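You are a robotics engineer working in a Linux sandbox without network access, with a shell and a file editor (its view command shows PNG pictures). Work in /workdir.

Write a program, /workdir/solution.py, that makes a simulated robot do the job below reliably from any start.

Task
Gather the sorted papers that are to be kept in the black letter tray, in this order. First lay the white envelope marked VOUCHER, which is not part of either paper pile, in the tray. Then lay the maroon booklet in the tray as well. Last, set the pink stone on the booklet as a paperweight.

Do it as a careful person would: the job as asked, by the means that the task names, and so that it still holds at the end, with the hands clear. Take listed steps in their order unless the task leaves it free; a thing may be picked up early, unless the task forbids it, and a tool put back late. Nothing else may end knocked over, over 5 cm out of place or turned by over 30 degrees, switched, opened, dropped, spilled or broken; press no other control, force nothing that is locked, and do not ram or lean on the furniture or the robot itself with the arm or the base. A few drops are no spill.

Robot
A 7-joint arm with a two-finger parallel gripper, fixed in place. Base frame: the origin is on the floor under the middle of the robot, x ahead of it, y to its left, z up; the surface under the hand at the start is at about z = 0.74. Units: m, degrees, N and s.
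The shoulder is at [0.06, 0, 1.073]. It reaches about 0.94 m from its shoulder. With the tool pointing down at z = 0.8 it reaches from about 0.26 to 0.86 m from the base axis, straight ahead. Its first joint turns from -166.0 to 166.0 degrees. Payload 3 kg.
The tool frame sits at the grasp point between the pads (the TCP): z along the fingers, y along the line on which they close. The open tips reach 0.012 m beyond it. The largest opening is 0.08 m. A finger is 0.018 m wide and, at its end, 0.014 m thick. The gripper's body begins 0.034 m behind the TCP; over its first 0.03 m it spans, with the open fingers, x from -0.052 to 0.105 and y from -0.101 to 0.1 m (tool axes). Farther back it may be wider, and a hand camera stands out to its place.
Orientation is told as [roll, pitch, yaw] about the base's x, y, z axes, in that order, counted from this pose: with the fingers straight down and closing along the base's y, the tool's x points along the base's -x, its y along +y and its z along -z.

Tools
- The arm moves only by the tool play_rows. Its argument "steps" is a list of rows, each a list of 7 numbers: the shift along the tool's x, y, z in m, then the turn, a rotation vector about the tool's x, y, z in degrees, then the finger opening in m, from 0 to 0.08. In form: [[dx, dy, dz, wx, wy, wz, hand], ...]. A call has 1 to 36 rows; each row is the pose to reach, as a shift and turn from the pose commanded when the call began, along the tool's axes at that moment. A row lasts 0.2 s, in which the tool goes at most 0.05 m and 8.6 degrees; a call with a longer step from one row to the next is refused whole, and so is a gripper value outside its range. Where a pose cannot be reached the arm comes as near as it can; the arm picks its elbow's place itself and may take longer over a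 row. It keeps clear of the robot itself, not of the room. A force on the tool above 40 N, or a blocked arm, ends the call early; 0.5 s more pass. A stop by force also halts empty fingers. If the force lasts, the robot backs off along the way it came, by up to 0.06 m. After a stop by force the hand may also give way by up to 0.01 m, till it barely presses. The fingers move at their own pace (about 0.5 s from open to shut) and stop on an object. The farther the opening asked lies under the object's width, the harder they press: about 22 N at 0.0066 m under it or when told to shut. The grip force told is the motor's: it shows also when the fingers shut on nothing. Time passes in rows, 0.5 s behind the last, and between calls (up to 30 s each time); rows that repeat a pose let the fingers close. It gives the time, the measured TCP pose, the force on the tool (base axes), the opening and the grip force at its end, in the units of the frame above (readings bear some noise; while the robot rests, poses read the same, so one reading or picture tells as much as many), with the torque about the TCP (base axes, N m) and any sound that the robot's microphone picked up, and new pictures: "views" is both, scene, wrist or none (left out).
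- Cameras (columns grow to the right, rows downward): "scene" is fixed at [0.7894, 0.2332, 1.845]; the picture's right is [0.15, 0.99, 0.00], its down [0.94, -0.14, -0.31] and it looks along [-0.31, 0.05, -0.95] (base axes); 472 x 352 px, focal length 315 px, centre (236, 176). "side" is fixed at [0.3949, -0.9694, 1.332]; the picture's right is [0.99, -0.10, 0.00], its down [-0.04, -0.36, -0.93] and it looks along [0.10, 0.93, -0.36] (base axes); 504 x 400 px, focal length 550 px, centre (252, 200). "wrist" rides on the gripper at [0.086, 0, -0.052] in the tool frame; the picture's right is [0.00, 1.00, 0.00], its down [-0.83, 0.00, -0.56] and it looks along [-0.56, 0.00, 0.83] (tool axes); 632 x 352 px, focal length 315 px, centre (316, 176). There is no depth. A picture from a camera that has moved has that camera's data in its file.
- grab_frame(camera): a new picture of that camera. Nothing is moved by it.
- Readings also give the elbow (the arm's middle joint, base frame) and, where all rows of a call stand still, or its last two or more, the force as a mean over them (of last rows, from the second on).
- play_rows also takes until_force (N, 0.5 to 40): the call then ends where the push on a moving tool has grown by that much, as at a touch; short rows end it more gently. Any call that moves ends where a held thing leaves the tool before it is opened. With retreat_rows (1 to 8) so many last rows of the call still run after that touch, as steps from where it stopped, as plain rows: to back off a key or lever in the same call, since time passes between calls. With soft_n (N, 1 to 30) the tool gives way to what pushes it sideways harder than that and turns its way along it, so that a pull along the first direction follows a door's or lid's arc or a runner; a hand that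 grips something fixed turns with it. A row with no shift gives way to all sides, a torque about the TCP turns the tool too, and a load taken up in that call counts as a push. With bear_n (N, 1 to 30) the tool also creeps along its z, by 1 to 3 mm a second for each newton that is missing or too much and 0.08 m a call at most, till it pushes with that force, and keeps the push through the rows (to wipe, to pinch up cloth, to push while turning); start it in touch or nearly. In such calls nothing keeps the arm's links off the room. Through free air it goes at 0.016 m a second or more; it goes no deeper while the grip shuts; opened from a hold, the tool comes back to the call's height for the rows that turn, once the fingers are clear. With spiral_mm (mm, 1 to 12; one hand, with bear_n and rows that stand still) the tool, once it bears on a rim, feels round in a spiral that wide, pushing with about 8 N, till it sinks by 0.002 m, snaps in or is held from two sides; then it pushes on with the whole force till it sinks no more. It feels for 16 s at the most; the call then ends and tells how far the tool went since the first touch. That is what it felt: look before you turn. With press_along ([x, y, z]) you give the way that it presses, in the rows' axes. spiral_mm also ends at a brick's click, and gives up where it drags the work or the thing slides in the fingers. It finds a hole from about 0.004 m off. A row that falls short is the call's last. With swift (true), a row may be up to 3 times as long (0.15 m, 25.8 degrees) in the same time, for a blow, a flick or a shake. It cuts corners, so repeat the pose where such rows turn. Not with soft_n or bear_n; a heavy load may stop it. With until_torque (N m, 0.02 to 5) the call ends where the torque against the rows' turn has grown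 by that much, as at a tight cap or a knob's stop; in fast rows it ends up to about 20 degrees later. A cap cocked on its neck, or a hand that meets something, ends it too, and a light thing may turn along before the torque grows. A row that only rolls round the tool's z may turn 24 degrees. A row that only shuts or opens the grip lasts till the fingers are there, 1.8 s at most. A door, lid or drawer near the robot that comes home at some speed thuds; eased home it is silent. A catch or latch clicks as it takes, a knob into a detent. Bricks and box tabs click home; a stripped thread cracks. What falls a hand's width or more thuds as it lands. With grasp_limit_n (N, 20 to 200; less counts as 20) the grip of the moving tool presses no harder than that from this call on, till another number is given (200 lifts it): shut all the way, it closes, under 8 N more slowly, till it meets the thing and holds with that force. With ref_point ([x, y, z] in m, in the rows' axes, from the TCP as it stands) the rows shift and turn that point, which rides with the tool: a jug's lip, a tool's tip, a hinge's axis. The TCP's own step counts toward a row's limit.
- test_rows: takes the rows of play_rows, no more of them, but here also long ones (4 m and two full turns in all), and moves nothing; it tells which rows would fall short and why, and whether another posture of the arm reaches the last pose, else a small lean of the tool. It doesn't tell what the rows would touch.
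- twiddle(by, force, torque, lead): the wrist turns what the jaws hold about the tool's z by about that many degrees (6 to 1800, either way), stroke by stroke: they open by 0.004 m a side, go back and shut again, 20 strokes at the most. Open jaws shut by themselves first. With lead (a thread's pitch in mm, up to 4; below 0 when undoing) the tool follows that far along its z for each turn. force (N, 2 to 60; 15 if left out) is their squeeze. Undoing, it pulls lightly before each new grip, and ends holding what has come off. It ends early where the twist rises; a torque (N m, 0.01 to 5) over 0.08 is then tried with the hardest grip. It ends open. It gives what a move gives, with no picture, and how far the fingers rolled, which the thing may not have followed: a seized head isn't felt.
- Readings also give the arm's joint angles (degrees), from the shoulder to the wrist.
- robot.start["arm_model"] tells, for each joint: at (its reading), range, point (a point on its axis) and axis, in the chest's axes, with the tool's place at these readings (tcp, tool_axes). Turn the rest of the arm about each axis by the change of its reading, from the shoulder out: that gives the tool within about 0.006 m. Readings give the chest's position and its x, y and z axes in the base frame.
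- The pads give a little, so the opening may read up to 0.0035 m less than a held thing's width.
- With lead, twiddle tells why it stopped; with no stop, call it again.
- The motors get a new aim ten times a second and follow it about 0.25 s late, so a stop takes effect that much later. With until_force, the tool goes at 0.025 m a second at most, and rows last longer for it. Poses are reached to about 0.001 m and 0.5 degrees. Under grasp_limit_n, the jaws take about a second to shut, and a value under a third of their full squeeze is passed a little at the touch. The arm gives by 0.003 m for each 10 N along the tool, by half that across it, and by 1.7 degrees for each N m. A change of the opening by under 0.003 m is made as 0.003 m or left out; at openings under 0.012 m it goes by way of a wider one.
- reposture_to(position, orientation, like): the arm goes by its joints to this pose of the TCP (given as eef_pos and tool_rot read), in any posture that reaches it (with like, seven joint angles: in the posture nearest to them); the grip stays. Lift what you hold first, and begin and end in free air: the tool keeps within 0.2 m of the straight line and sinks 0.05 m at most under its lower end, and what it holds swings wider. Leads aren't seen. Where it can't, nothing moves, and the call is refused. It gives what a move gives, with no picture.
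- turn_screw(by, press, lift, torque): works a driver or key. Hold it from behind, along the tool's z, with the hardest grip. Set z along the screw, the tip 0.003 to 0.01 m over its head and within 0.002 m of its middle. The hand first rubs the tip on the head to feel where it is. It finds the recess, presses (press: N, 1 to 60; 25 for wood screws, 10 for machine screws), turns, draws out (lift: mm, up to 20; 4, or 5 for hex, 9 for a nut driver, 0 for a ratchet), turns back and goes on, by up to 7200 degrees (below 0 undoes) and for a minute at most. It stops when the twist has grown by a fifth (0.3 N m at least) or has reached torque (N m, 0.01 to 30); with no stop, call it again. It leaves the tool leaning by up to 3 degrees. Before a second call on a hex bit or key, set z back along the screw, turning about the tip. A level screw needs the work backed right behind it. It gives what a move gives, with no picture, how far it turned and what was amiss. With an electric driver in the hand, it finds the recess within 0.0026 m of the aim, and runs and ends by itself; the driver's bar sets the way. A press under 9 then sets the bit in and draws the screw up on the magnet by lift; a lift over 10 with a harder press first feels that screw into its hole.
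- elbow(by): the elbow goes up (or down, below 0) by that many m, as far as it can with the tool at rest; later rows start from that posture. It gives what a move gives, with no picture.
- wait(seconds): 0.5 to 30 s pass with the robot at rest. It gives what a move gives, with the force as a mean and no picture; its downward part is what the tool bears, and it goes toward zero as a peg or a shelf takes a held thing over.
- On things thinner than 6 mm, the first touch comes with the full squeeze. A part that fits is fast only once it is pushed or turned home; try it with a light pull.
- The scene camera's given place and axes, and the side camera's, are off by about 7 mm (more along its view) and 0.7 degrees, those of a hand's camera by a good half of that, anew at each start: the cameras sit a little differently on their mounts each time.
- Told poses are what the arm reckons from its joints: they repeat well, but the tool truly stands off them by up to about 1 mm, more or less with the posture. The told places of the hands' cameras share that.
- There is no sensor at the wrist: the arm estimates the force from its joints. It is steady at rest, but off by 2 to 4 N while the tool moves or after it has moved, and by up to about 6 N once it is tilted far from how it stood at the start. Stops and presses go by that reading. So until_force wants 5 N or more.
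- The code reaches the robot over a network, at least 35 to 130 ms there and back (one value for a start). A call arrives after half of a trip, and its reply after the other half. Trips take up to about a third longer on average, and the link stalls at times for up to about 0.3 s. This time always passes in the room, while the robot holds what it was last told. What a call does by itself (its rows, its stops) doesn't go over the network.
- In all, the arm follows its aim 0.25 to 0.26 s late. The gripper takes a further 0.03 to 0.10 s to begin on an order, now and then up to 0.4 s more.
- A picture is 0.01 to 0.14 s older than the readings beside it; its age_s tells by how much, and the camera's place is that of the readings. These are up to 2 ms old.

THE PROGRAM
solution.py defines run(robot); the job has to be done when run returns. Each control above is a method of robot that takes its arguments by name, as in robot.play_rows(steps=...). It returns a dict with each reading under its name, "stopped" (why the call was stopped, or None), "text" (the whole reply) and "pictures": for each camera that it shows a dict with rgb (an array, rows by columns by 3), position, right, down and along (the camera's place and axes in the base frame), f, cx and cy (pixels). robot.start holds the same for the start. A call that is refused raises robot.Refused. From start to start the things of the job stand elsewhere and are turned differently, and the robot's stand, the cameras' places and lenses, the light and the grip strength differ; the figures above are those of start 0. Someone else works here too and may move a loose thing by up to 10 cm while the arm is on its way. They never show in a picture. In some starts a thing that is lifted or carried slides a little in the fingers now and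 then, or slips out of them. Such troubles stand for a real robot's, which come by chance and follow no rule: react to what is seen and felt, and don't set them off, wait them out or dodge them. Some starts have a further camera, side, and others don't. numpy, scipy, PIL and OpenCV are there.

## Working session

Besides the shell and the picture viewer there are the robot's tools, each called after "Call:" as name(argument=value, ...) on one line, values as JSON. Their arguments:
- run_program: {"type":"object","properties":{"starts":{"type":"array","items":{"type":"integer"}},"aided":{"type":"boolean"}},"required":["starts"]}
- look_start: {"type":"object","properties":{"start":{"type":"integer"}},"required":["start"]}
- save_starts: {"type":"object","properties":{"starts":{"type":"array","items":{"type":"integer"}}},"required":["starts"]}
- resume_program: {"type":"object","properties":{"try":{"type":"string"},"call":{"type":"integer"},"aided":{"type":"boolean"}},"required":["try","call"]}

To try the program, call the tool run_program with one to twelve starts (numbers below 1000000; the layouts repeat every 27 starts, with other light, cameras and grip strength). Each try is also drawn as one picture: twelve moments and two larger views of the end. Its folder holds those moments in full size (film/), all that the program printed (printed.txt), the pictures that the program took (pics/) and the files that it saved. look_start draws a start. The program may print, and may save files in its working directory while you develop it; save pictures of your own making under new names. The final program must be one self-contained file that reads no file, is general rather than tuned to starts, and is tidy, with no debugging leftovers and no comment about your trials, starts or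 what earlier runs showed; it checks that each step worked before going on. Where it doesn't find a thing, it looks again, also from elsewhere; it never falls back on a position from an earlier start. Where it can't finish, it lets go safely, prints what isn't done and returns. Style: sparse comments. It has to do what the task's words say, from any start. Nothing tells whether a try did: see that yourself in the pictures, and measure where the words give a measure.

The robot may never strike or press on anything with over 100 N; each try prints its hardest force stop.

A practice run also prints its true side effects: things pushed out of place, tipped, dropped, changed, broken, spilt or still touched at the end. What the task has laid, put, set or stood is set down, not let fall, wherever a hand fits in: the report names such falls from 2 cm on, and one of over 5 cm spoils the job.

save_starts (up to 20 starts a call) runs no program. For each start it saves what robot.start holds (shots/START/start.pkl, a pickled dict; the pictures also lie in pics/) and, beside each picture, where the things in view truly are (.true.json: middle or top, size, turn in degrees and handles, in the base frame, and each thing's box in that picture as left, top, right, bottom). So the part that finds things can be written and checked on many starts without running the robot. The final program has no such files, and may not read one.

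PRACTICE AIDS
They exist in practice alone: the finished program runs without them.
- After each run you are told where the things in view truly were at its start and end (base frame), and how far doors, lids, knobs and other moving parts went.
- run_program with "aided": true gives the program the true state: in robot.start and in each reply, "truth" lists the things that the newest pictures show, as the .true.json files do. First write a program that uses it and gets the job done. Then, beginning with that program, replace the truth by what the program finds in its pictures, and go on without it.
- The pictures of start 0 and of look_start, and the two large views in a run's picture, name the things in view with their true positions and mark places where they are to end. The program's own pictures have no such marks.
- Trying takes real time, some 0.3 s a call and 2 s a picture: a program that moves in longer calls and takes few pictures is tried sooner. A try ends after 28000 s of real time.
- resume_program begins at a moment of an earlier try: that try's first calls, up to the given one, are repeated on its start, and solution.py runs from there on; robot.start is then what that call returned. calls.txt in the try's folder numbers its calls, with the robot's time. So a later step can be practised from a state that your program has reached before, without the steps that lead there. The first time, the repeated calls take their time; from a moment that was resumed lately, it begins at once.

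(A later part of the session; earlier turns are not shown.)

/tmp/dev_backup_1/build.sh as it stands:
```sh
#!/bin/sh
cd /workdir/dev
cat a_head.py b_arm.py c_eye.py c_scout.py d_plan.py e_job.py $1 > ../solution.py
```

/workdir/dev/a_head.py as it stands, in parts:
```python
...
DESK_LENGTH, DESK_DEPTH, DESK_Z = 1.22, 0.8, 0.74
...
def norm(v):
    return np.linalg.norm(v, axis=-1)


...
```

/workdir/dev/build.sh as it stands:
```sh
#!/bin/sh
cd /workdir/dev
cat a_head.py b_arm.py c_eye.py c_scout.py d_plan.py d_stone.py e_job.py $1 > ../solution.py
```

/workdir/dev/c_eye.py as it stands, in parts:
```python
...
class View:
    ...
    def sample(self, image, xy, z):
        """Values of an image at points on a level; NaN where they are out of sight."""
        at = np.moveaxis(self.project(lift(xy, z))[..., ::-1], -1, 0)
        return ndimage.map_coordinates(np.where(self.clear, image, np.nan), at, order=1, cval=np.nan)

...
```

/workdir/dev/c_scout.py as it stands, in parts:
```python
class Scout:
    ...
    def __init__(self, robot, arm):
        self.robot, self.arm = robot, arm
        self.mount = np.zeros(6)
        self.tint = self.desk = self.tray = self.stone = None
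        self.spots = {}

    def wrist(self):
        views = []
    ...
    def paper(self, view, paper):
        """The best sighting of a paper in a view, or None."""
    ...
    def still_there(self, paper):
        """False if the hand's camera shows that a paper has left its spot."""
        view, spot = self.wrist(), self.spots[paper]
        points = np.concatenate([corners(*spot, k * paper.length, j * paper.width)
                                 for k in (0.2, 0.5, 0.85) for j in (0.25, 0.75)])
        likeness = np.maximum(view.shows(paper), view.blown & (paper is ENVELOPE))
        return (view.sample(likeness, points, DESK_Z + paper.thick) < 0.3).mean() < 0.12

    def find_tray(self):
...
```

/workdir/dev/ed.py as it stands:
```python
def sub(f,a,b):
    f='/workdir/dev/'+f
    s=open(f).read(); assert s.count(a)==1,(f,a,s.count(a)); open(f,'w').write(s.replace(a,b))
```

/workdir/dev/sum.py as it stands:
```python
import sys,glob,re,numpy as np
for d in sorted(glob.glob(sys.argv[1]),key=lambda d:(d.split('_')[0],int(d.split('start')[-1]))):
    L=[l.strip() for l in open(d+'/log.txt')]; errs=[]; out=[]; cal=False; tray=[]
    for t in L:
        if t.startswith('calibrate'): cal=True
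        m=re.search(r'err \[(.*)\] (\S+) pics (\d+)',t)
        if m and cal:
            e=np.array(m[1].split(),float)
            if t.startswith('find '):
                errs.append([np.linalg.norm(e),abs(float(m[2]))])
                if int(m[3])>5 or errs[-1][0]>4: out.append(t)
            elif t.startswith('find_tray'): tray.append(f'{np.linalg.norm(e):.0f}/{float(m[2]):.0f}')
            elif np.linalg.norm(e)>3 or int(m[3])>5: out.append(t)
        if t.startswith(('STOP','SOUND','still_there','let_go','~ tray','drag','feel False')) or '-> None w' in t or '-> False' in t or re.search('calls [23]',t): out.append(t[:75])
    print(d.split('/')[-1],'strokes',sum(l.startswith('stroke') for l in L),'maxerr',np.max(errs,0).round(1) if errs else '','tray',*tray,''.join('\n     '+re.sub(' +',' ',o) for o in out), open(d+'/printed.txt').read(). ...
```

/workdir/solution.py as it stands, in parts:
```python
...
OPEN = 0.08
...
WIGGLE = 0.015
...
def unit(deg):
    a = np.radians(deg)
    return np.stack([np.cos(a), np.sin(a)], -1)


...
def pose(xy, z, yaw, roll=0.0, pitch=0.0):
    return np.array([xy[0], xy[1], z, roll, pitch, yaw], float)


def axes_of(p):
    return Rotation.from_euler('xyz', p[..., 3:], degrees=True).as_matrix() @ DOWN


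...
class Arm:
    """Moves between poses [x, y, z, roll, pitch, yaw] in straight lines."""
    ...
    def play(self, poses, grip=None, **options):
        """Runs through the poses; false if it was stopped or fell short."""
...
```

View /tmp/m.png

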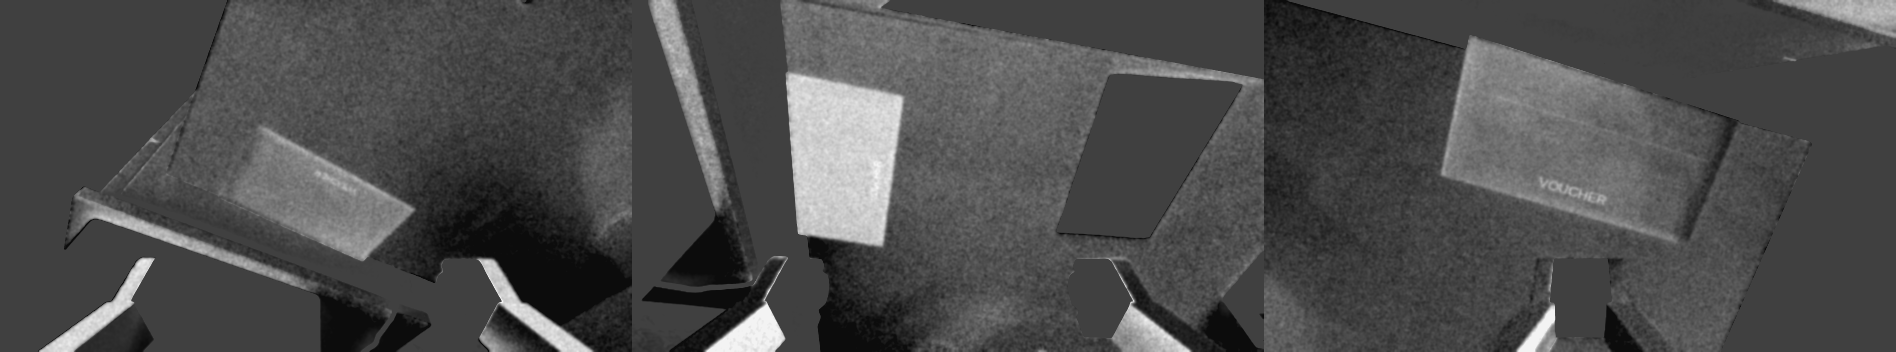

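```bash
cd /workdir/dev; python3 - <<'E'
from ed import sub
sub('c_scout.py', """        return (view.sample(likeness, points, DESK_Z + paper.thick) < 0.3).mean() < 0.12
""", """        missing = (view.sample(likeness, points, DESK_Z + paper.thick) < 0.3).mean()
        # If it was found again where it seemed to be missing, that much is only sheen.
        at, sheen = self.last_check
        self.last_check = spot.centre, missing
        return missing < 0.12 + sheen * (norm(spot.centre - at) < 0.012)
""")
sub('c_scout.py', """        self.spots = {}
""", """        self.spots = {}
        self.last_check = np.zeros(2), 0.0
""")
E
./build.sh f_trace.py; cat d_plan.py d_stone.py
```

```text
class Planner:
    """Finds slides that bring a paper to the front edge, square to it and touching nothing."""

    MARGIN = 0.008

    def __init__(self, arm, desk, tray):
        self.arm, self.desk = arm, desk
        self.tray = corners(tray.centre, tray.angle, TRAY_LENGTH, TRAY_WIDTH)
        beyond_end = corners(desk.at([desk.end + 0.26, 0.2]), desk.yaw, 0.4, 1.0)
        back_of_desk = corners(desk.at([0.0, 0.60]), desk.yaw, 2.0, 0.4)
        self.tall, self.flat = [self.tray, beyond_end], [self.tray, back_of_desk]
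        u, v = np.meshgrid(np.arange(desk.end - 0.08, -0.45, -0.02), np.arange(0.085, 0.29, 0.02))
        places = desk.at(np.c_[u.ravel(), v.ravel()])
        distance = norm(places - arm.shoulder)
        self.places = places[(distance > 0.33) & (distance < 0.75)]

    def clearance(self, paper, centres, angles, others):
        shape = outline(paper, centres, angles)
        return np.min([gap(shape, other) for other in self.flat + others], axis=0)

    def slide_clearance(self, paper, starts, goals, angle, others):
        """Least clearance on straight slides; a paper that starts close to something may leave it."""
        starts, goals = np.broadcast_arrays(starts, goals)
        path = starts + np.linspace(0, 1, 14).reshape((-1,) + (1,) * starts.ndim) * (goals - starts)
        shape = outline(paper, path, angle)
        gaps = np.array([gap(shape, other) for other in self.flat + others])
        leaving = (gaps[:, :1] < self.MARGIN) & (gaps > gaps[:, :1] - 0.001)
        gaps[:, :-1] = np.where(leaving, np.maximum(gaps, self.MARGIN), gaps)[:, :-1]
        return gaps.min(axis=(0, 1))

    def route(self, paper, spot, others):
        """The place to turn at, the turn, and the goal at the edge; None if there is no way."""
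        desk = self.desk
        skew = wrap(spot.angle - desk.yaw, 180)
        square = abs(skew) < SQUARE
        us = np.arange(desk.end - 0.125, 0.39, -0.015)
        if square and 0.38 < desk.uv(spot.centre)[0] < desk.end - 0.11:
            us = np.r_[us, desk.uv(spot.centre)[0]]
        goals = desk.at(np.c_[us, np.full(len(us), paper.width / 2 - paper.overhang)])
        places = np.vstack([spot.centre, self.places])
        first = self.slide_clearance(paper, spot.centre, places, spot.angle, others)
        first[0] = 1.0
        last = self.slide_clearance(paper, places[:, None], goals[None], desk.yaw + skew * square, others)
        length = norm(places - spot.centre)[:, None] + norm(places[:, None] - goals)
        length += np.abs(us - 0.5) + 0.12 * (np.arange(len(places)) > 0)[:, None]
        best = None
        for turn in [0.0] if square else [-skew, -skew + np.copysign(180, skew)]:
            room = np.minimum(first[:, None], last)
            if turn:
                angles = spot.angle + np.linspace(0, turn, 16)[:, None]
                turning = self.clearance(paper, places[None], angles, others).min(0) - WIGGLE
                hand = np.min([gap(corners(places, a, 0.22, 0.11), self.tray) for a in angles[::3, 0]], axis=0)
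                turning = np.minimum(turning, hand - WIGGLE)
                if desk.inset(spot.centre) < 0.07 or not self.press(spot, spot.centre, True):
                    turning[0] = -1
                room = np.minimum(room, turning[:, None])
            cost = length + 0.003 * abs(turn) + 8 * np.maximum(0.03 - room, 0)
            cost[room < self.MARGIN] = np.inf
            i, j = np.unravel_index(cost.argmin(), cost.shape)
            if np.isfinite(cost[i, j]) and (best is None or cost[i, j] < best[0]):
                best = cost[i, j], (places[i] if i else None), turn, goals[j]
        return best and best[1:]

    def parking(self, paper, spot, other, other_spot):
        """A place for the other paper that opens a route for this one."""
        fixed = [outline(paper, *spot)]
        room = self.slide_clearance(other, other_spot.centre, self.places, other_spot.angle, fixed)
        final = self.clearance(other, self.places, other_spot.angle, fixed)
        places = self.places[(room >= self.MARGIN) & (final > 0.02)]
        for place in sorted(places, key=lambda p: p @ self.desk.axes[0] - p @ self.desk.axes[1])[:40]:
            if self.route(paper, spot, [outline(other, place, other_spot.angle)]):
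                return place
        return None

    def bare_place(self):
        """An open place on the desk, well within reach."""
        places = self.places[self.desk.uv(self.places)[:, 0] > 0.2]
        room = np.minimum(gap(corners(places, 0.0, 0.01, 0.01), self.tray) - 0.06, self.desk.inset(places))
        return places[np.argmax(np.minimum(room, 0.18) - np.abs(norm(places - self.arm.shoulder) - 0.52) / 2)]

    def hand_room(self, xy, yaw):
        body, camera = corners(xy, yaw, 0.09, 0.204), corners(xy - 0.07 * unit(yaw), yaw, 0.08, 0.06)
        return min(gap(part, thing) for part in (body, camera) for thing in self.tall)

    def press(self, spot, goal, turning=False, turn=0.0):
        """Where and how to set the fingertips on a paper for a slide to the goal."""
        along, across = unit(spot.angle), unit(spot.angle + 90)
        bearing = self.arm.bearing(spot.centre)
        yaws = bearing + 45 + wrap(spot.angle + 90 - bearing - 45, 180) + np.array([-180, 0, 180])
        options = [(0.01, 0, 0, yaw, 0.0, OPEN) for yaw in yaws]
        if not turning:
            options += [(abs(b) + 2 * abs(a) + 0.01 * (pitch == 0), a, b, yaw, pitch, OPEN) for yaw in yaws
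                        for a in (0, -0.02, 0.02) for b in (0, -0.012, 0.012, -0.024, 0.024) for pitch in (LEAN, 0.0)]
            options += [(0.2 + abs(a) + abs(b) + pitch / 500, a, b, bearing + twist, pitch, 0.0)
                        for a in (0, -0.035, 0.035, -0.065, 0.065) for b in (0, -0.025, 0.025)
                        for twist, pitch in [(t, 0.0) for t in range(-60, 180, 30)] + [(165, 20.0), (165, 35.0)]]
        best = None
        for cost, a, b, yaw, pitch, grip in options:
            if best and cost > best[0]:
                continue
            at = spot.centre + a * along + b * across
            ends = [(at, yaw), (at + goal - spot.centre, yaw + turn)]
            if not all(self.arm.reaches(pose(xy, z, y, pitch=pitch)) for xy, y in ends for z in (DESK_Z, HOVER_Z)):
                continue
            tips = [xy + s * (grip / 2 + 0.007) * unit(y + 90) for xy, y in ends for s in (-1, 1)]
            if self.desk.inset(tips).min() < 0.018 or min(self.hand_room(*end) for end in ends) < 0.004:
                continue
            cost += abs(yaw - self.arm.pose[5]) / 1e5 + max(0, 25 - min(self.arm.yaw_room(*end) for end in ends)) / 1e3
            if best is None or cost < best[0]:
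                best = cost, Press(at, yaw, pitch, grip)


class Settling:
    """Rates each way up in which the stone may be let go, by how near to upright it then comes to rest."""

    STEP = 3

    def __init__(self):
        slope, way = np.meshgrid(np.arange(0, 181, self.STEP), np.arange(0, 360, self.STEP), indexing='ij')
        up = lift(unit(way) * unit(slope)[..., 1:], unit(slope)[..., 0])
        high = -(up @ STONE_SHAPE.T).min(-1)
        for _ in range(300):
            up += 0.4 * STONE_SHAPE[(up @ STONE_SHAPE.T).argmin(-1)]
            up /= norm(up)[..., None]
        rest = np.degrees(np.arccos(up[..., 2].clip(-1, 1))).round(-1)
        sink = high + (up @ STONE_SHAPE.T).min(-1)
        # Standing tall or with far to sink, it would roll on, unless it lands on its flat base.
        rolling = 2000 * np.maximum(sink - 0.002, 0) + 1000 * np.maximum(high - 0.033, 0)
        self.table = ndimage.maximum_filter(rest / 8 + rolling * (rest > 0), 3, mode=('nearest', 'wrap'))

    def cost(self, axes):
        cell = np.round(np.array([tilt(axes), heading(axes[..., 2, :].T).T]) / self.STEP).astype(int)
        return tilt(axes) / 6 + self.table[cell[0], cell[1]]


class StonePlanner:
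    """Chooses a grip on the stone and a way to set it down that leaves it as upright as it can."""

    ATTITUDES = np.array([pose([0, 0], 0, 0, roll, pitch) for roll in range(-25, 26, 5) for pitch in range(-20, 41, 5)])
    SETTLING = Settling()
    # Boxes round the open fingers, the body and the camera: x from, x to, half the y span, front z.
    HAND = np.array([[-0.01, 0.01, 0.055, TIP], [-0.052, 0.052, 0.101, PALM], [0.0, 0.105, 0.05, PALM]])

    def __init__(self, arm, tray):
        self.arm = arm
        rim = tray_faces(tray)[1:, 2:]
        rim = np.linspace(rim[:, 0], rim[:, 1], 50).reshape(-1, 3)
        self.walls = np.vstack([rim, rim - [0, 0, TRAY_HEIGHT / 2]])

    def floor_room(self, axes):
        """How far the hand's lowest point lies above the tool point."""
        x0, x1, half, front = self.HAND.T
        x, y, z = axes[..., 2, :].T[..., None]
        return (np.minimum(x0 * x, x1 * x) - half * np.abs(y) + front * z).min(-1)

    def strain(self, p):
        """How awkward a pose is for the arm and among the tray's walls; infinite if it can't be taken."""
        x0, x1, half, front = self.HAND.T
        x, y, z = ((self.walls - p[:3]) @ axes_of(p)).T[..., None]
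        room = np.max([x0 - x, x - x1, np.abs(y) - half, z - front], axis=0).min()
        if room < 0.003 or not self.arm.reaches(p) or self.arm.yaw_room(p[:2], p[5]) < 10:
            return np.inf
        return 30 * max(0.02 - room, 0) + max((5 - self.arm.bend(p)) / 15, 5 * (norm(self.arm.wrist(p)) - 0.66), 0)

    def grips(self, stone):
        """Poses that take the stone as deep as the palm allows, and how far its bulges lie off the pads."""
        yaws = self.arm.bearing(stone.centre[:2]) + np.arange(-95, 186, 3)
        poses = (self.ATTITUDES[:, None] + yaws[:, None] * np.eye(6)[5]).reshape(-1, 6)
        axes = axes_of(poses)
        x, y, z = np.moveaxis(STONE_SHAPE @ stone.axes.T @ axes, -1, 0)
        depth = np.minimum(z.min(1) - PALM - 0.002, 0.002)
        poses[:, :3] = stone.centre + axes[..., 1] * (y.max(1) + y.min(1))[:, None] / 2 + axes[..., 2] * depth[:, None]
        width = np.ptp(y, axis=1)
        touching = special.softmax([y / 0.002, -y / 0.002], -1)
        off = np.hypot((touching * x).sum(-1), (touching * z).sum(-1) - depth).sum(0)
        fit = (width < 0.072) & (poses[:, 2] + self.floor_room(axes) > foot(stone) + 0.002)
        return poses[fit], (off / 0.04 + width / 0.01)[fit]

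    def plan(self, stone, target, shunned):
        """The hand's poses to take the stone and to set it on the target point, or None."""
        picks, weakness = self.grips(stone)
        held = np.swapaxes(axes_of(picks), 1, 2) @ stone.axes
        offsets = ((stone.centre - picks[:, :3])[:, None] @ axes_of(picks))[:, 0]
        hands = axes_of(self.ATTITUDES)
        ends = hands @ held[:, None]
        stands = -(ends[..., 2, :] @ STONE_SHAPE.T).min(-1)
        heights = stands - offsets @ hands[:, 2].T
        roll, pitch = picks[:, 3:5].T
        care = 1 + 20 * norm(target - stone.centre) * (tilt(stone.axes) > 1)
        cost = care * weakness + np.abs(roll) / 50 + np.maximum(pitch, -3 * pitch) / 100
        cost += sum(norm(picks[:, 3:] - pick[3:]) < 12 for pick in shunned) / 2
        cost = cost[:, None] + self.SETTLING.cost(ends)
        cost[heights + self.floor_room(hands) < 0.002] = np.inf
        best = np.inf, None
        for i in np.argsort(cost.min(1)):
            pick_cost = self.strain(picks[i]) if cost[i].min() < best[0] else np.inf
            for j in np.argsort(cost[i])[:5]:
                for change in range(-270, 271, 10) if pick_cost + cost[i, j] < best[0] else ():
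                    put = pose([0, 0], 0, picks[i, 5] + change, *self.ATTITUDES[j, 3:5])
                    put[:3] = lift(target[:2] - axes_of(put)[:2] @ offsets[i], target[2] + heights[i, j])
                    total = pick_cost + cost[i, j] + abs(change) / 400 + self.strain(put)
                    if total < best[0]:
                        best = total, (picks[i], put)
        return best[1]

    def way_out(self, stone):
        """The direction away from the nearest of the tray's walls."""
        away = stone.centre[:2] - self.walls[:, :2]
        return unit(heading((away / norm(away)[:, None] ** 5).sum(0)))
```

Call:
run_program(starts=[121,135,136,137,140,141,142,143,144,145,146,148])

```text
start 121: the program ran to its end; ended at 404 s after 228 calls; force stops 0; side effects: none; picture: runs/050_start121/film.png
truly, at the start (base frame, m): voucher envelope middle [0.843, -0.215, 0.741], turned -137.0 degrees; letter tray top [0.361, 0.239, 0.744], turned 53.0 degrees; maroon booklet middle [0.6, -0.052, 0.742], turned 140.0 degrees; rose quartz stone middle [0.347, 0.711, 0.803], turned -40.0 degrees
truly, at the end (base frame, m): voucher envelope middle [0.328, 0.266, 0.745], turned -127.0 degrees; letter tray top [0.361, 0.239, 0.744], turned 53.0 degrees; maroon booklet middle [0.322, 0.272, 0.747], turned -37.0 degrees; rose quartz stone middle [0.32, 0.268, 0.778], turned -40.0 degrees; letter tray middle [0.361, 0.239, 0.772], turned 53.0 degrees
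truly, parts that move: button of the front black pen slides from 0 (shut) to 6 (open) mm: -0 at the start, -0 to -0 on the way, -0 at the end; button of the rear black pen slides from 0 (shut) to 6 (open) mm: -0 at the start, -0 to -0 on the way, -0 at the end; button of the blue pen slides from 0 (shut) to 6 (open) mm: -0 at the start, -0 to -0 on the way, -0 at the end; button of the side black pen slides from 0 (shut) to 6 (open) mm: -0 at the start, -0 to -0 on the way, -0 at the end; closet side desk drawer slides from 0 (shut) to 300 (open) mm: 0 at the start, 0 to 0 on the way, 0 at the end; top pages of the notebook turns from 0 (shut) to 178 (open) degrees: -0 at the start, -0 to -0 on the way, -0 at the end; near louvred closet door turns from 0 (shut) to 75 (open) degrees: 0 at the start, 0 to 0 on the way, 0 at the end

start 135: the program ran to its end; ended at 333 s after 191 calls; force stops 0; side effects: none; picture: runs/050_start135/film.png
truly, at the start (base frame, m): voucher envelope middle [0.741, -0.017, 0.741], turned -117.0 degrees; letter tray top [0.332, 0.426, 0.744], turned -42.0 degrees; maroon booklet middle [0.624, 0.16, 0.742], turned -107.0 degrees; rose quartz stone middle [0.277, 0.782, 0.803], turned -40.0 degrees; letter tray middle [0.332, 0.426, 0.773], turned -42.0 degrees; note sheet middle [0.383, 0.647, 0.74], its own corners [[0.295, 0.667, 0.74], [0.331, 0.574, 0.74], [0.471, 0.627, 0.74], [0.435, 0.721, 0.74]], 100% lying open
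truly, at the end (base frame, m): voucher envelope middle [0.303, 0.397, 0.745], turned 138.0 degrees; letter tray top [0.332, 0.426, 0.744], turned -42.0 degrees; maroon booklet middle [0.297, 0.392, 0.747], turned 48.0 degrees; rose quartz stone middle [0.296, 0.393, 0.778], turned -110.0 degrees; letter tray middle [0.332, 0.426, 0.772], turned -42.0 degrees
truly, parts that move: button of the front black pen slides from 0 (shut) to 6 (open) mm: -0 at the start, -0 to -0 on the way, -0 at the end; button of the side black pen slides from 0 (shut) to 6 (open) mm: -0 at the start, -0 to -0 on the way, -0 at the end; button of the blue pen slides from 0 (shut) to 6 (open) mm: -0 at the start, -0 to -0 on the way, -0 at the end; closet side desk drawer slides from 0 (shut) to 300 (open) mm: 0 at the start, 0 to 0 on the way, 0 at the end; top pages of the notebook turns from 0 (shut) to 178 (open) degrees: -0 at the start, -0 to -0 on the way, -0 at the end; near louvred closet door turns from 0 (shut) to 75 (open) degrees: 0 at the start, 0 to 0 on the way, 0 at the end

start 136: the program ran to its end; ended at 312 s after 180 calls; force stops 0; side effects: none; picture: runs/050_start136/film.png
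truly, at the start (base frame, m): voucher envelope middle [0.796, 0.036, 0.741], turned 151.0 degrees; letter tray top [0.276, 0.371, 0.744], turned -135.0 degrees; maroon booklet middle [0.61, 0.151, 0.742], turned 126.0 degrees; rose quartz stone middle [0.312, 0.817, 0.803], turned -40.0 degrees; letter tray middle [0.276, 0.371, 0.772], turned -135.0 degrees; note sheet middle [0.418, 0.683, 0.74], its own corners [[0.33, 0.702, 0.74], [0.366, 0.609, 0.74], [0.506, 0.663, 0.74], [0.47, 0.756, 0.74]], 100% lying open
truly, at the end (base frame, m): voucher envelope middle [0.241, 0.406, 0.745], turned -135.0 degrees; letter tray top [0.276, 0.371, 0.744], turned -135.0 degrees; maroon booklet middle [0.237, 0.41, 0.747], turned 135.0 degrees; rose quartz stone middle [0.234, 0.413, 0.778], turned -130.0 degrees; letter tray middle [0.276, 0.371, 0.772], turned -135.0 degrees
truly, parts that move: button of the front black pen slides from 0 (shut) to 6 (open) mm: -0 at the start, -0 to -0 on the way, -0 at the end; button of the side black pen slides from 0 (shut) to 6 (open) mm: -0 at the start, -0 to -0 on the way, -0 at the end; button of the blue pen slides from 0 (shut) to 6 (open) mm: -0 at the start, -0 to -0 on the way, -0 at the end; top pages of the notebook turns from 0 (shut) to 178 (open) degrees: -0 at the start, -0 to -0 on the way, -0 at the end; near louvred closet door turns from 0 (shut) to 75 (open) degrees: 0 at the start, 0 to 0 on the way, 0 at the end

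start 137: the program ran to its end; ended at 380 s after 224 calls; force stops 1, the hardest at 40 N; side effects: none; picture: runs/050_start137/film.png
truly, at the start (base frame, m): voucher envelope middle [0.691, -0.05, 0.741], turned 13.0 degrees; letter tray top [0.35, 0.246, 0.744], turned 21.0 degrees; maroon booklet middle [0.543, 0.051, 0.742], turned -45.0 degrees; rose quartz stone middle [0.312, 0.746, 0.803], turned -40.0 degrees; letter tray middle [0.35, 0.246, 0.772], turned 21.0 degrees; green highlighter cap middle [0.923, 0.153, 0.847], turned -118.0 degrees; teal marker cap middle [0.937, 0.191, 0.857], turned -119.0 degrees; black pen middle [0.935, 0.153, 0.803], turned -145.0 degrees
truly, at the end (base frame, m): voucher envelope middle [0.334, 0.289, 0.745], turned 20.0 degrees; letter tray top [0.35, 0.246, 0.744], turned 21.0 degrees; maroon booklet middle [0.332, 0.295, 0.747], turned 111.0 degrees; rose quartz stone middle [0.33, 0.298, 0.778], turned -160.0 degrees; letter tray middle [0.35, 0.246, 0.772], turned 21.0 degrees
truly, parts that move: button of the front black pen slides from 0 (shut) to 6 (open) mm: -0 at the start, -0 to -0 on the way, -0 at the end; button of the side black pen slides from 0 (shut) to 6 (open) mm: -0 at the start, -0 to -0 on the way, -0 at the end; button of the blue pen slides from 0 (shut) to 6 (open) mm: -0 at the start, -0 to -0 on the way, -0 at the end; top pages of the notebook turns from 0 (shut) to 178 (open) degrees: -0 at the start, -0 to -0 on the way, -0 at the end; near louvred closet door turns from 0 (shut) to 75 (open) degrees: 0 at the start, 0 to 0 on the way, 0 at the end

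start 140: the program ran to its end; ended at 306 s after 187 calls; force stops 1, the hardest at 40 N; side effects: none; picture: runs/050_start140/film.png
truly, at the start (base frame, m): voucher envelope middle [0.669, -0.138, 0.741], turned 53.0 degrees; letter tray top [0.334, 0.355, 0.744], turned 142.0 degrees; maroon booklet middle [0.556, 0.021, 0.742], turned -139.0 degrees; rose quartz stone middle [0.312, 0.746, 0.803], turned -40.0 degrees
truly, at the end (base frame, m): voucher envelope middle [0.307, 0.319, 0.745], turned -38.0 degrees; letter tray top [0.334, 0.355, 0.744], turned 142.0 degrees; maroon booklet middle [0.301, 0.315, 0.747], turned 52.0 degrees; rose quartz stone middle [0.298, 0.316, 0.778], turned -130.0 degrees; letter tray middle [0.334, 0.355, 0.772], turned 142.0 degrees
truly, parts that move: button of the front black pen slides from 0 (shut) to 6 (open) mm: -0 at the start, -0 to -0 on the way, -0 at the end; button of the side black pen slides from 0 (shut) to 6 (open) mm: -0 at the start, -0 to -0 on the way, -0 at the end; button of the blue pen slides from 0 (shut) to 6 (open) mm: -0 at the start, -0 to -0 on the way, -0 at the end; top pages of the notebook turns from 0 (shut) to 178 (open) degrees: -0 at the start, -0 to -0 on the way, -0 at the end; near louvred closet door turns from 0 (shut) to 75 (open) degrees: 0 at the start, 0 to 0 on the way, 0 at the end

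start 141: the program ran to its end; ended at 294 s after 173 calls; force stops 0; side effects: none; picture: runs/050_start141/film.png
truly, at the start (base frame, m): voucher envelope middle [0.801, -0.077, 0.741], turned -26.0 degrees; letter tray top [0.341, 0.337, 0.744], turned 131.0 degrees; maroon booklet middle [0.528, 0.059, 0.742], turned 78.0 degrees; rose quartz stone middle [0.347, 0.782, 0.803], turned -40.0 degrees; letter tray middle [0.341, 0.337, 0.772], turned 131.0 degrees
truly, at the end (base frame, m): voucher envelope middle [0.31, 0.31, 0.745], turned 132.0 degrees; letter tray top [0.341, 0.337, 0.744], turned 131.0 degrees; maroon booklet middle [0.304, 0.306, 0.747], turned -139.0 degrees; rose quartz stone middle [0.302, 0.307, 0.778], turned -140.0 degrees; letter tray middle [0.341, 0.337, 0.772], turned 131.0 degrees
truly, parts that move: button of the front black pen slides from 0 (shut) to 6 (open) mm: -0 at the start, -0 to -0 on the way, -0 at the end; button of the side black pen slides from 0 (shut) to 6 (open) mm: -0 at the start, -0 to -0 on the way, -0 at the end; button of the blue pen slides from 0 (shut) to 6 (open) mm: -0 at the start, -0 to -0 on the way, -0 at the end; top pages of the notebook turns from 0 (shut) to 178 (open) degrees: -0 at the start, -0 to -0 on the way, -0 at the end; near louvred closet door turns from 0 (shut) to 75 (open) degrees: 0 at the start, 0 to 0 on the way, 0 at the end

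start 142: the program ran to its end; ended at 300 s after 176 calls; force stops 0; side effects: none; picture: runs/050_start142/film.png
truly, at the start (base frame, m): voucher envelope middle [0.762, -0.074, 0.741], turned 132.0 degrees; letter tray top [0.324, 0.39, 0.744], turned 35.0 degrees; maroon booklet middle [0.53, 0.192, 0.742], turned 135.0 degrees; rose quartz stone middle [0.312, 0.817, 0.803], turned -40.0 degrees; letter tray middle [0.324, 0.39, 0.772], turned 35.0 degrees
truly, at the end (base frame, m): voucher envelope middle [0.303, 0.431, 0.745], turned -145.0 degrees; letter tray top [0.324, 0.39, 0.744], turned 35.0 degrees; maroon booklet middle [0.299, 0.435, 0.747], turned 125.0 degrees; rose quartz stone middle [0.297, 0.44, 0.778], turned -150.0 degrees; letter tray middle [0.324, 0.39, 0.772], turned 35.0 degrees
truly, parts that move: button of the front black pen slides from 0 (shut) to 6 (open) mm: -0 at the start, -0 to -0 on the way, -0 at the end; button of the rear black pen slides from 0 (shut) to 6 (open) mm: -0 at the start, -0 to -0 on the way, -0 at the end; button of the side black pen slides from 0 (shut) to 6 (open) mm: -0 at the start, -0 to -0 on the way, -0 at the end; closet side desk drawer slides from 0 (shut) to 300 (open) mm: 0 at the start, 0 to 0 on the way, 0 at the end; top pages of the notebook turns from 0 (shut) to 178 (open) degrees: -0 at the start, -0 to -0 on the way, -0 at the end; near louvred closet door turns from 0 (shut) to 75 (open) degrees: 0 at the start, 0 to 0 on the way, 0 at the end

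start 143: the program ran to its end; ended at 333 s after 193 calls; force stops 0; side effects: none; picture: runs/050_start143/film.png
truly, at the start (base frame, m): voucher envelope middle [0.699, -0.046, 0.741], turned -95.0 degrees; letter tray top [0.278, 0.37, 0.744], turned 138.0 degrees; maroon booklet middle [0.552, 0.117, 0.742], turned 79.0 degrees; rose quartz stone middle [0.312, 0.746, 0.803], turned -40.0 degrees; letter tray middle [0.278, 0.37, 0.772], turned 138.0 degrees
truly, at the end (base frame, m): voucher envelope middle [0.25, 0.341, 0.745], turned 138.0 degrees; letter tray top [0.278, 0.37, 0.744], turned 138.0 degrees; maroon booklet middle [0.243, 0.337, 0.747], turned -132.0 degrees; rose quartz stone middle [0.241, 0.341, 0.778], turned -140.0 degrees; letter tray middle [0.278, 0.37, 0.772], turned 138.0 degrees
truly, parts that move: button of the front black pen slides from 0 (shut) to 6 (open) mm: -0 at the start, -0 to -0 on the way, -0 at the end; button of the rear black pen slides from 0 (shut) to 6 (open) mm: -0 at the start, -0 to -0 on the way, -0 at the end; button of the side black pen slides from 0 (shut) to 6 (open) mm: -0 at the start, -0 to -0 on the way, -0 at the end; button of the blue pen slides from 0 (shut) to 6 (open) mm: -0 at the start, -0 to -0 on the way, -0 at the end; top pages of the notebook turns from 0 (shut) to 178 (open) degrees: -0 at the start, -0 to -0 on the way, -0 at the end; near louvred closet door turns from 0 (shut) to 75 (open) degrees: 0 at the start, 0 to 0 on the way, 0 at the end

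start 144: the program ran to its end; ended at 322 s after 179 calls; force stops 0; side effects: none; picture: runs/050_start144/film.png
truly, at the start (base frame, m): voucher envelope middle [0.775, 0.038, 0.741], turned -76.0 degrees; letter tray top [0.372, 0.367, 0.744], turned -47.0 degrees; maroon booklet middle [0.51, 0.132, 0.742], turned 16.0 degrees; rose quartz stone middle [0.312, 0.817, 0.803], turned -40.0 degrees; letter tray middle [0.372, 0.367, 0.772], turned -47.0 degrees; note sheet middle [0.418, 0.683, 0.74], its own corners [[0.33, 0.702, 0.74], [0.366, 0.609, 0.74], [0.506, 0.663, 0.74], [0.47, 0.756, 0.74]], 100% lying open
truly, at the end (base frame, m): voucher envelope middle [0.339, 0.339, 0.745], turned 134.0 degrees; letter tray top [0.373, 0.367, 0.744], turned -47.0 degrees; maroon booklet middle [0.336, 0.333, 0.747], turned -137.0 degrees; rose quartz stone middle [0.333, 0.334, 0.778], turned -130.0 degrees; letter tray middle [0.373, 0.367, 0.772], turned -47.0 degrees
truly, parts that move: button of the front black pen slides from 0 (shut) to 6 (open) mm: -0 at the start, -0 to -0 on the way, -0 at the end; button of the rear black pen slides from 0 (shut) to 6 (open) mm: -0 at the start, -0 to -0 on the way, -0 at the end; button of the side black pen slides from 0 (shut) to 6 (open) mm: -0 at the start, -0 to -0 on the way, -0 at the end; button of the blue pen slides from 0 (shut) to 6 (open) mm: -0 at the start, -0 to -0 on the way, -0 at the end; closet side desk drawer slides from 0 (shut) to 300 (open) mm: 0 at the start, 0 to 0 on the way, 0 at the end; top pages of the notebook turns from 0 (shut) to 178 (open) degrees: -0 at the start, -0 to -0 on the way, -0 at the end; near louvred closet door turns from 0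 (shut) to 75 (open) degrees: 0 at the start, 0 to 0 on the way, 0 at the end

start 145: the program ran to its end; ended at 350 s after 193 calls; force stops 0; side effects: none; picture: runs/050_start145/film.png
truly, at the start (base frame, m): voucher envelope middle [0.818, -0.115, 0.741], turned -142.0 degrees; letter tray top [0.36, 0.398, 0.744], turned -39.0 degrees; maroon booklet middle [0.595, 0.169, 0.742], turned 64.0 degrees; rose quartz stone middle [0.312, 0.746, 0.803], turned -40.0 degrees; letter tray middle [0.36, 0.398, 0.773], turned -39.0 degrees
truly, at the end (base frame, m): voucher envelope middle [0.333, 0.368, 0.745], turned -39.0 degrees; letter tray top [0.36, 0.398, 0.744], turned -39.0 degrees; maroon booklet middle [0.327, 0.362, 0.747], turned -129.0 degrees; rose quartz stone middle [0.331, 0.357, 0.778], turned -40.0 degrees; letter tray middle [0.36, 0.398, 0.772], turned -39.0 degrees
truly, parts that move: button of the front black pen slides from 0 (shut) to 6 (open) mm: -0 at the start, -0 to -0 on the way, -0 at the end; button of the rear black pen slides from 0 (shut) to 6 (open) mm: -0 at the start, -0 to -0 on the way, -0 at the end; button of the side black pen slides from 0 (shut) to 6 (open) mm: -0 at the start, -0 to -0 on the way, -0 at the end; button of the blue pen slides from 0 (shut) to 6 (open) mm: -0 at the start, -0 to -0 on the way, -0 at the end; top pages of the notebook turns from 0 (shut) to 178 (open) degrees: -0 at the start, -0 to -0 on the way, -0 at the end; near louvred closet door turns from 0 (shut) to 75 (open) degrees: 0 at the start, 0 to 0 on the way, 0 at the end

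start 146: the program ran to its end; ended at 353 s after 203 calls; force stops 1, the hardest at 40 N; side effects: none; picture: runs/050_start146/film.png
truly, at the start (base frame, m): voucher envelope middle [0.713, 0.004, 0.741], turned -124.0 degrees; letter tray top [0.358, 0.421, 0.744], turned 155.0 degrees; maroon booklet middle [0.654, 0.192, 0.742], turned -55.0 degrees; rose quartz stone middle [0.348, 0.782, 0.803], turned -40.0 degrees; letter tray middle [0.358, 0.421, 0.773], turned 155.0 degrees; navy box lid middle [0.254, 0.772, 0.759], turned -47.0 degrees; dried starfish middle [0.24, 0.797, 0.783], turned 3.0 degrees; note sheet middle [0.454, 0.647, 0.74], its own corners [[0.366, 0.667, 0.74], [0.402, 0.574, 0.74], [0.542, 0.627, 0.74], [0.506, 0.721, 0.74]], 100% lying open
truly, at the end (base frame, m): voucher envelope middle [0.343, 0.394, 0.745], turned 155.0 degrees; letter tray top [0.358, 0.421, 0.744], turned 155.0 degrees; maroon booklet middle [0.337, 0.386, 0.747], turned 66.0 degrees; rose quartz stone middle [0.333, 0.388, 0.778], turned -132.0 degrees; letter tray middle [0.358, 0.421, 0.772], turned 155.0 degrees
truly, parts that move: button of the front black pen slides from 0 (shut) to 6 (open) mm: -0 at the start, -0 to -0 on the way, -0 at the end; button of the rear black pen slides from 0 (shut) to 6 (open) mm: -0 at the start, -0 to -0 on the way, -0 at the end; button of the side black pen slides from 0 (shut) to 6 (open) mm: -0 at the start, -0 to -0 on the way, -0 at the end; button of the blue pen slides from 0 (shut) to 6 (open) mm: -0 at the start, -0 to -0 on the way, -0 at the end; top pages of the notebook turns from 0 (shut) to 178 (open) degrees: -0 at the start, -0 to -0 on the way, -0 at the end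; near louvred closet door turns from 0 (shut) to 75 (open) degrees: 0 at the start, 0 to 0 on the way, 0 at the end

start 148: the program ran to its end; ended at 402 s after 236 calls; force stops 0; side effects: none; picture: runs/050_start148/film.png
truly, at the start (base frame, m): voucher envelope middle [0.843, -0.215, 0.741], turned -137.0 degrees; letter tray top [0.361, 0.239, 0.744], turned 53.0 degrees; maroon booklet middle [0.6, -0.052, 0.742], turned 140.0 degrees; rose quartz stone middle [0.347, 0.711, 0.803], turned -40.0 degrees
truly, at the end (base frame, m): voucher envelope middle [0.326, 0.268, 0.745], turned -127.0 degrees; letter tray top [0.361, 0.239, 0.744], turned 53.0 degrees; maroon booklet middle [0.322, 0.273, 0.747], turned -37.0 degrees; rose quartz stone middle [0.321, 0.272, 0.778], turned -40.0 degrees; letter tray middle [0.361, 0.239, 0.772], turned 53.0 degrees
truly, parts that move: button of the front black pen slides from 0 (shut) to 6 (open) mm: -0 at the start, -0 to -0 on the way, -0 at the end; button of the rear black pen slides from 0 (shut) to 6 (open) mm: -0 at the start, -0 to -0 on the way, -0 at the end; button of the side black pen slides from 0 (shut) to 6 (open) mm: -0 at the start, -0 to -0 on the way, -0 at the end; button of the blue pen slides from 0 (shut) to 6 (open) mm: -0 at the start, -0 to -0 on the way, -0 at the end; closet side desk drawer slides from 0 (shut) to 300 (open) mm: 0 at the start, 0 to 0 on the way, 0 at the end; top pages of the notebook turns from 0 (shut) to 178 (open) degrees: -0 at the start, -0 to -0 on the way, -0 at the end; near louvred closet door turns from 0 (shut) to 75 (open) degrees: 0 at the start, 0 to 0 on the way, 0 at the end
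```

```bash
cd /workdir; cat runs/050_*/printed.txt | head; grep -H -E "STOP|SOUND|still_there|drag|-> False|-> None" runs/050_*/log.txt | grep -v -E "calibrate|survey" | cut -c1-220 | head -40; python3 dev/sum.py 'runs/050_*' | cut -c1-200 | head -40
```

```text
runs/050_start121/log.txt:   still_there envelope -> False  #30
runs/050_start121/log.txt:   still_there envelope -> False  #49
runs/050_start121/log.txt:   still_there envelope -> False  #75
runs/050_start137/log.txt:   STOP #138 stopped in row 8: the force on the tool passed its limit at 40 N (the readings are from after the stop); the commanded pose is now the measured one
runs/050_start140/log.txt:   STOP #43 stopped in row 8: the force on the tool passed its limit at 40 N (the readings are from after the stop); the commanded pose is now the measured one
runs/050_start146/log.txt:   STOP #40 stopped in row 8: the force on the tool passed its limit at 40 N (the readings are from after the stop); the commanded pose is now the measured one
050_start121 strokes 14 maxerr  tray 
     still_there envelope -> False #30
     still_there envelope -> False #49
     still_there envelope -> False #75 
050_start135 strokes 10 maxerr  tray  
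050_start136 strokes 8 maxerr  tray  
050_start137 strokes 12 maxerr  tray 
     STOP #138 stopped in row 8: the force on the tool passed its limit at 40 N  
050_start140 strokes 9 maxerr  tray 
     STOP #43 stopped in row 8: the force on the tool passed its limit at 40 N ( 
050_start141 strokes 7 maxerr  tray  
050_start142 strokes 8 maxerr  tray  
050_start143 strokes 10 maxerr  tray  
050_start144 strokes 8 maxerr  tray  
050_start145 strokes 10 maxerr  tray  
050_start146 strokes 11 maxerr  tray 
     STOP #40 stopped in row 8: the force on the tool passed its limit at 40 N ( 
050_start148 strokes 12 maxerr  tray  
```

```bash
cd /workdir; grep -h STOP runs/0[34]*/log.txt runs/050*/log.txt | grep -o "stopped in row [0-9]*" | sort | uniq -c; for s in 137:138 140:43 146:40; do d=runs/050_start${s%:*}; n=${s#*:}; grep -B3 -A2 STOP $d/log.txt | cut -c1-160; sed -n "$((n-3)),$((n+2))p" $d/calls.txt | cut -c1-260; done
```

```text
      1 stopped in row 11
      4 stopped in row 14
      2 stopped in row 18
      2 stopped in row 2
      1 stopped in row 24
      2 stopped in row 3
      1 stopped in row 33
      1 stopped in row 36
      3 stopped in row 4
      4 stopped in row 5
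      1 stopped in row 6
      7 stopped in row 8
      1 stopped in row 9
 stroke  booklet [0.375 0.084] 89.855
 find booklet -> [0.375 0.084] -33  pics 1 #132
 stroke  booklet [0.375 0.084] 32.623
   STOP #138 stopped in row 8: the force on the tool passed its limit at 40 N (the readings are from after the stop); the commanded pose is now the measured one
 find booklet -> [0.376 0.087] -25  pics 1 #141
 stroke  booklet [0.376 0.087] 24.865
135 224.6 s play_rows
136 226.2 s play_rows
137 227.6 s play_rows
138 229.7 s play_rows
139 231.0 s play_rows
140 232.4 s play_rows
 stroke  envelope [0.576 0.085]
 find envelope -> [0.564 0.086] -81  pics 1 #37
 stroke  envelope [0.564 0.086] 80.771
   STOP #43 stopped in row 8: the force on the tool passed its limit at 40 N (the readings are from after the stop); the commanded pose is now the measured one
 find envelope -> [0.569 0.09 ] -74  pics 1 #46
 stroke  envelope [0.569 0.09 ] 74.366
40 44.9 s play_rows
41 46.5 s play_rows
42 47.8 s play_rows
43 49.8 s play_rows
44 51.2 s play_rows
45 52.3 s play_rows
 stroke  envelope [0.476 0.105]
 find envelope -> [0.473 0.128] -79  pics 1 #34
 stroke  envelope [0.473 0.128] 79.130
   STOP #40 stopped in row 8: the force on the tool passed its limit at 40 N (the readings are from after the stop); the commanded pose is now the measured one
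 find envelope -> [0.478 0.131] -73  pics 1 #43
 stroke  envelope [0.478 0.131] 73.200
37 46.8 s play_rows
38 48.5 s play_rows
39 49.9 s play_rows
40 51.9 s play_rows
41 53.3 s play_rows
42 54.9 s play_rows
```

```bash
cd /workdir; cat > dev/x_sway.py <<'E'


def run(robot):
    import os
    period, bear_n, twist = PERIOD, BEAR, 60
    arm = Arm.__new__(Arm)
    arm.robot, arm.grip, arm.desk = robot, OPEN, None
    arm.pose = np.r_[robot.start['eef_pos'], robot.start['tool_rot']]
    print(robot.start['contact_force'], arm.pose)
    for way in (1, -1, 1, -1):
        bear = dict(bear_n=bear_n, press_along=(axes_of(arm.pose).T @ [0, 0, -1]).tolist())
        start = arm.pose
        rows = period * int(np.ceil(abs(twist) / 11))
        yaws = start[5] + way * twist * np.arange(1, rows + 1) / rows
        sway = WIGGLE * np.sin(np.arange(1, rows + 1) * 2 * np.pi / period)
        ok = arm.play([np.r_[start[:2] + s * unit(yaw), start[2:5], yaw] for s, yaw in zip(sway, yaws)], **bear)
        print(ok, arm.stopped, arm.pose.round(4), arm.joints)
        if not ok: break
E
cd dev; ./build.sh x_sway.py; sed -i 's/PERIOD, BEAR/6, 14/' ../solution.py
```

```text
(no output)
```

Call:
resume_program(try="050_start140", call=42)

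```text
start 140: the program ran to its end; ended at 50 s after 1 calls; force stops 1, the hardest at 40 N; side effects: mail voucher is still touched; picture: runs/051_start140/film.png
truly, at the start (base frame, m): voucher envelope middle [0.669, -0.138, 0.741], turned 53.0 degrees; letter tray top [0.334, 0.355, 0.744], turned 142.0 degrees; maroon booklet middle [0.556, 0.021, 0.742], turned -139.0 degrees; rose quartz stone middle [0.312, 0.746, 0.803], turned -40.0 degrees
truly, at the end (base frame, m): voucher envelope middle [0.702, -0.165, 0.741], turned 60.0 degrees; letter tray top [0.334, 0.355, 0.744], turned 142.0 degrees; maroon booklet middle [0.556, 0.021, 0.742], turned -139.0 degrees; rose quartz stone middle [0.312, 0.746, 0.803], turned -40.0 degrees; black pen middle [0.935, 0.153, 0.803], turned -145.0 degrees; green highlighter cap middle [0.923, 0.153, 0.847], turned -118.0 degrees; black pen middle [0.95, 0.149, 0.8], turned -164.0 degrees; speckled pen cup middle [0.951, 0.161, 0.79], turned -45.0 degrees; blue pen middle [0.961, 0.152, 0.801], turned -163.0 degrees; black pen middle [0.962, 0.165, 0.8], turned -171.0 degrees; teal marker cap middle [0.937, 0.191, 0.857], turned -119.0 degrees
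[-3.2, 0.3, 12.9] [  0.6952  -0.1649   0.7534  -0.1     -0.2    -35.9   ]
False stopped in row 8: the force on the tool passed its limit at 40 N (the readings are from after the stop); the commanded pose is now the measured one [  0.6957  -0.1645   0.7536  -0.      -0.1    -26.    ] [-13.   46.2  -1.6  99.7   2.   34.1  10.3]
```

```bash
cd /workdir/dev; ./build.sh x_sway.py; sed -i 's/PERIOD, BEAR/9, 14/' ../solution.py
```

```text
(no output)
```

Call:
resume_program(try="050_start140", call=42)

```text
start 140: the program ran to its end; ended at 52 s after 1 calls; force stops 1, the hardest at 40 N; side effects: mail voucher is still touched; picture: runs/052_start140/film.png
truly, at the start (base frame, m): voucher envelope middle [0.669, -0.138, 0.741], turned 53.0 degrees; letter tray top [0.334, 0.355, 0.744], turned 142.0 degrees; maroon booklet middle [0.556, 0.021, 0.742], turned -139.0 degrees; rose quartz stone middle [0.312, 0.746, 0.803], turned -40.0 degrees
truly, at the end (base frame, m): voucher envelope middle [0.705, -0.166, 0.741], turned 69.0 degrees; letter tray top [0.334, 0.355, 0.744], turned 142.0 degrees; maroon booklet middle [0.556, 0.021, 0.742], turned -139.0 degrees; rose quartz stone middle [0.312, 0.746, 0.803], turned -40.0 degrees; black pen middle [0.935, 0.153, 0.803], turned -145.0 degrees; black pen middle [0.95, 0.149, 0.8], turned -164.0 degrees; speckled pen cup middle [0.951, 0.161, 0.79], turned -45.0 degrees; blue pen middle [0.961, 0.152, 0.801], turned -163.0 degrees; black pen middle [0.962, 0.165, 0.8], turned -171.0 degrees; teal marker cap middle [0.937, 0.191, 0.857], turned -119.0 degrees
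[-3.2, 0.3, 12.9] [  0.6952  -0.1649   0.7534  -0.1     -0.2    -35.9   ]
False stopped in row 20: the force on the tool passed its limit at 40 N (the readings are from after the stop); the commanded pose is now the measured one [  0.6985  -0.166    0.7535  -0.       0.2    -16.    ] [-14.8  46.6   0.3  98.8  -0.4  34.7   1.7]
```

Call:
resume_program(try="050_start146", call=39)

```text
start 146: the program ran to its end; ended at 56 s after 1 calls; force stops 1, the hardest at 40 N; side effects: mail voucher is still touched; picture: runs/053_start146/film.png
truly, at the start (base frame, m): voucher envelope middle [0.713, 0.004, 0.741], turned -124.0 degrees; letter tray top [0.358, 0.421, 0.744], turned 155.0 degrees; maroon booklet middle [0.654, 0.192, 0.742], turned -55.0 degrees; rose quartz stone middle [0.348, 0.782, 0.803], turned -40.0 degrees; letter tray middle [0.358, 0.421, 0.773], turned 155.0 degrees; navy box lid middle [0.254, 0.772, 0.759], turned -47.0 degrees; dried starfish middle [0.24, 0.797, 0.783], turned 3.0 degrees; note sheet middle [0.454, 0.647, 0.74], its own corners [[0.366, 0.667, 0.74], [0.402, 0.574, 0.74], [0.542, 0.627, 0.74], [0.506, 0.721, 0.74]], 100% lying open
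truly, at the end (base frame, m): voucher envelope middle [0.696, -0.034, 0.741], turned -104.0 degrees; letter tray top [0.358, 0.421, 0.744], turned 155.0 degrees; maroon booklet middle [0.654, 0.192, 0.742], turned -55.0 degrees; rose quartz stone middle [0.348, 0.782, 0.803], turned -40.0 degrees; green highlighter cap middle [0.959, 0.188, 0.847], turned -118.0 degrees; speckled pen cup middle [0.986, 0.196, 0.79], turned -45.0 degrees; small return envelope middle [0.967, 0.301, 0.74], turned 49.0 degrees; brown paper bag middle [0.958, -0.35, 0.885]
[-4.6, -0.1, 13.7] [ 6.975e-01 -3.380e-02  7.529e-01  0.000e+00 -2.000e-01 -3.420e+01]
False stopped in row 27: the force on the tool passed its limit at 40 N (the readings are from after the stop); the commanded pose is now the measured one [ 0.69   -0.0332  0.7532  0.     -0.     -5.6   ] [ -4.4  43.    1.3 106.3  -1.8  30.7   3.7]
```

Call:
resume_program(try="050_start137", call=137)

```text
start 137: the program ran to its end; ended at 274 s after 8 calls; force stops 1, the hardest at 40 N; side effects: maroon booklet is still touched; picture: runs/054_start137/film.png
truly, at the start (base frame, m): voucher envelope middle [0.691, -0.05, 0.741], turned 13.0 degrees; letter tray top [0.35, 0.246, 0.744], turned 21.0 degrees; maroon booklet middle [0.543, 0.051, 0.742], turned -45.0 degrees; rose quartz stone middle [0.312, 0.746, 0.803], turned -40.0 degrees; letter tray middle [0.35, 0.246, 0.772], turned 21.0 degrees; green highlighter cap middle [0.923, 0.153, 0.847], turned -118.0 degrees; teal marker cap middle [0.937, 0.191, 0.857], turned -119.0 degrees; black pen middle [0.935, 0.153, 0.803], turned -145.0 degrees
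truly, at the end (base frame, m): voucher envelope middle [0.334, 0.289, 0.745], turned 20.0 degrees; letter tray top [0.35, 0.246, 0.744], turned 21.0 degrees; maroon booklet middle [0.562, -0.032, 0.742], turned 22.0 degrees; rose quartz stone middle [0.312, 0.746, 0.803], turned -40.0 degrees; letter tray middle [0.35, 0.246, 0.772], turned 21.0 degrees; green highlighter cap middle [0.923, 0.153, 0.847], turned -118.0 degrees; black pen middle [0.935, 0.153, 0.803], turned -145.0 degrees; speckled pen cup middle [0.951, 0.161, 0.79], turned -45.0 degrees; teal marker cap middle [0.937, 0.191, 0.857], turned -119.0 degrees; black pen middle [0.962, 0.165, 0.8], turned -171.0 degrees
[-2.9, 3.0, 13.6] [ 0.5603 -0.029   0.7563  0.      0.     12.5   ]
True None [ 5.606e-01 -3.080e-02  7.563e-01  0.000e+00  0.000e+00  7.250e+01] [-26.8  31.5  18.9 132.9 -30.7  19.5 -53.4]
True None [ 0.5596 -0.03    0.7562  0.      0.     12.5   ] [-13.1  29.5   7.6 134.3 -13.2  16.7  -6.4]
True None [ 5.604e-01 -3.080e-02  7.562e-01  0.000e+00  0.000e+00  7.250e+01] [-25.8  31.4  18.  133.  -29.4  19.3 -54.3]
False stopped in row 20: the force on the tool passed its limit at 40 N (the readings are from after the stop); the commanded pose is now the measured one [ 0.5618 -0.0297  0.7563 -0.1     0.     22.6   ] [-14.4  29.8   8.7 133.8 -15.   17.1 -15.1]
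```

```bash
cd /workdir/dev; ./build.sh x_sway.py; sed -i 's/PERIOD, BEAR/6, 10/; s/for way in (1, -1, 1, -1):/for way in (1, -1, 1, -1, 1):/' ../solution.py
```

```text
(no output)
```

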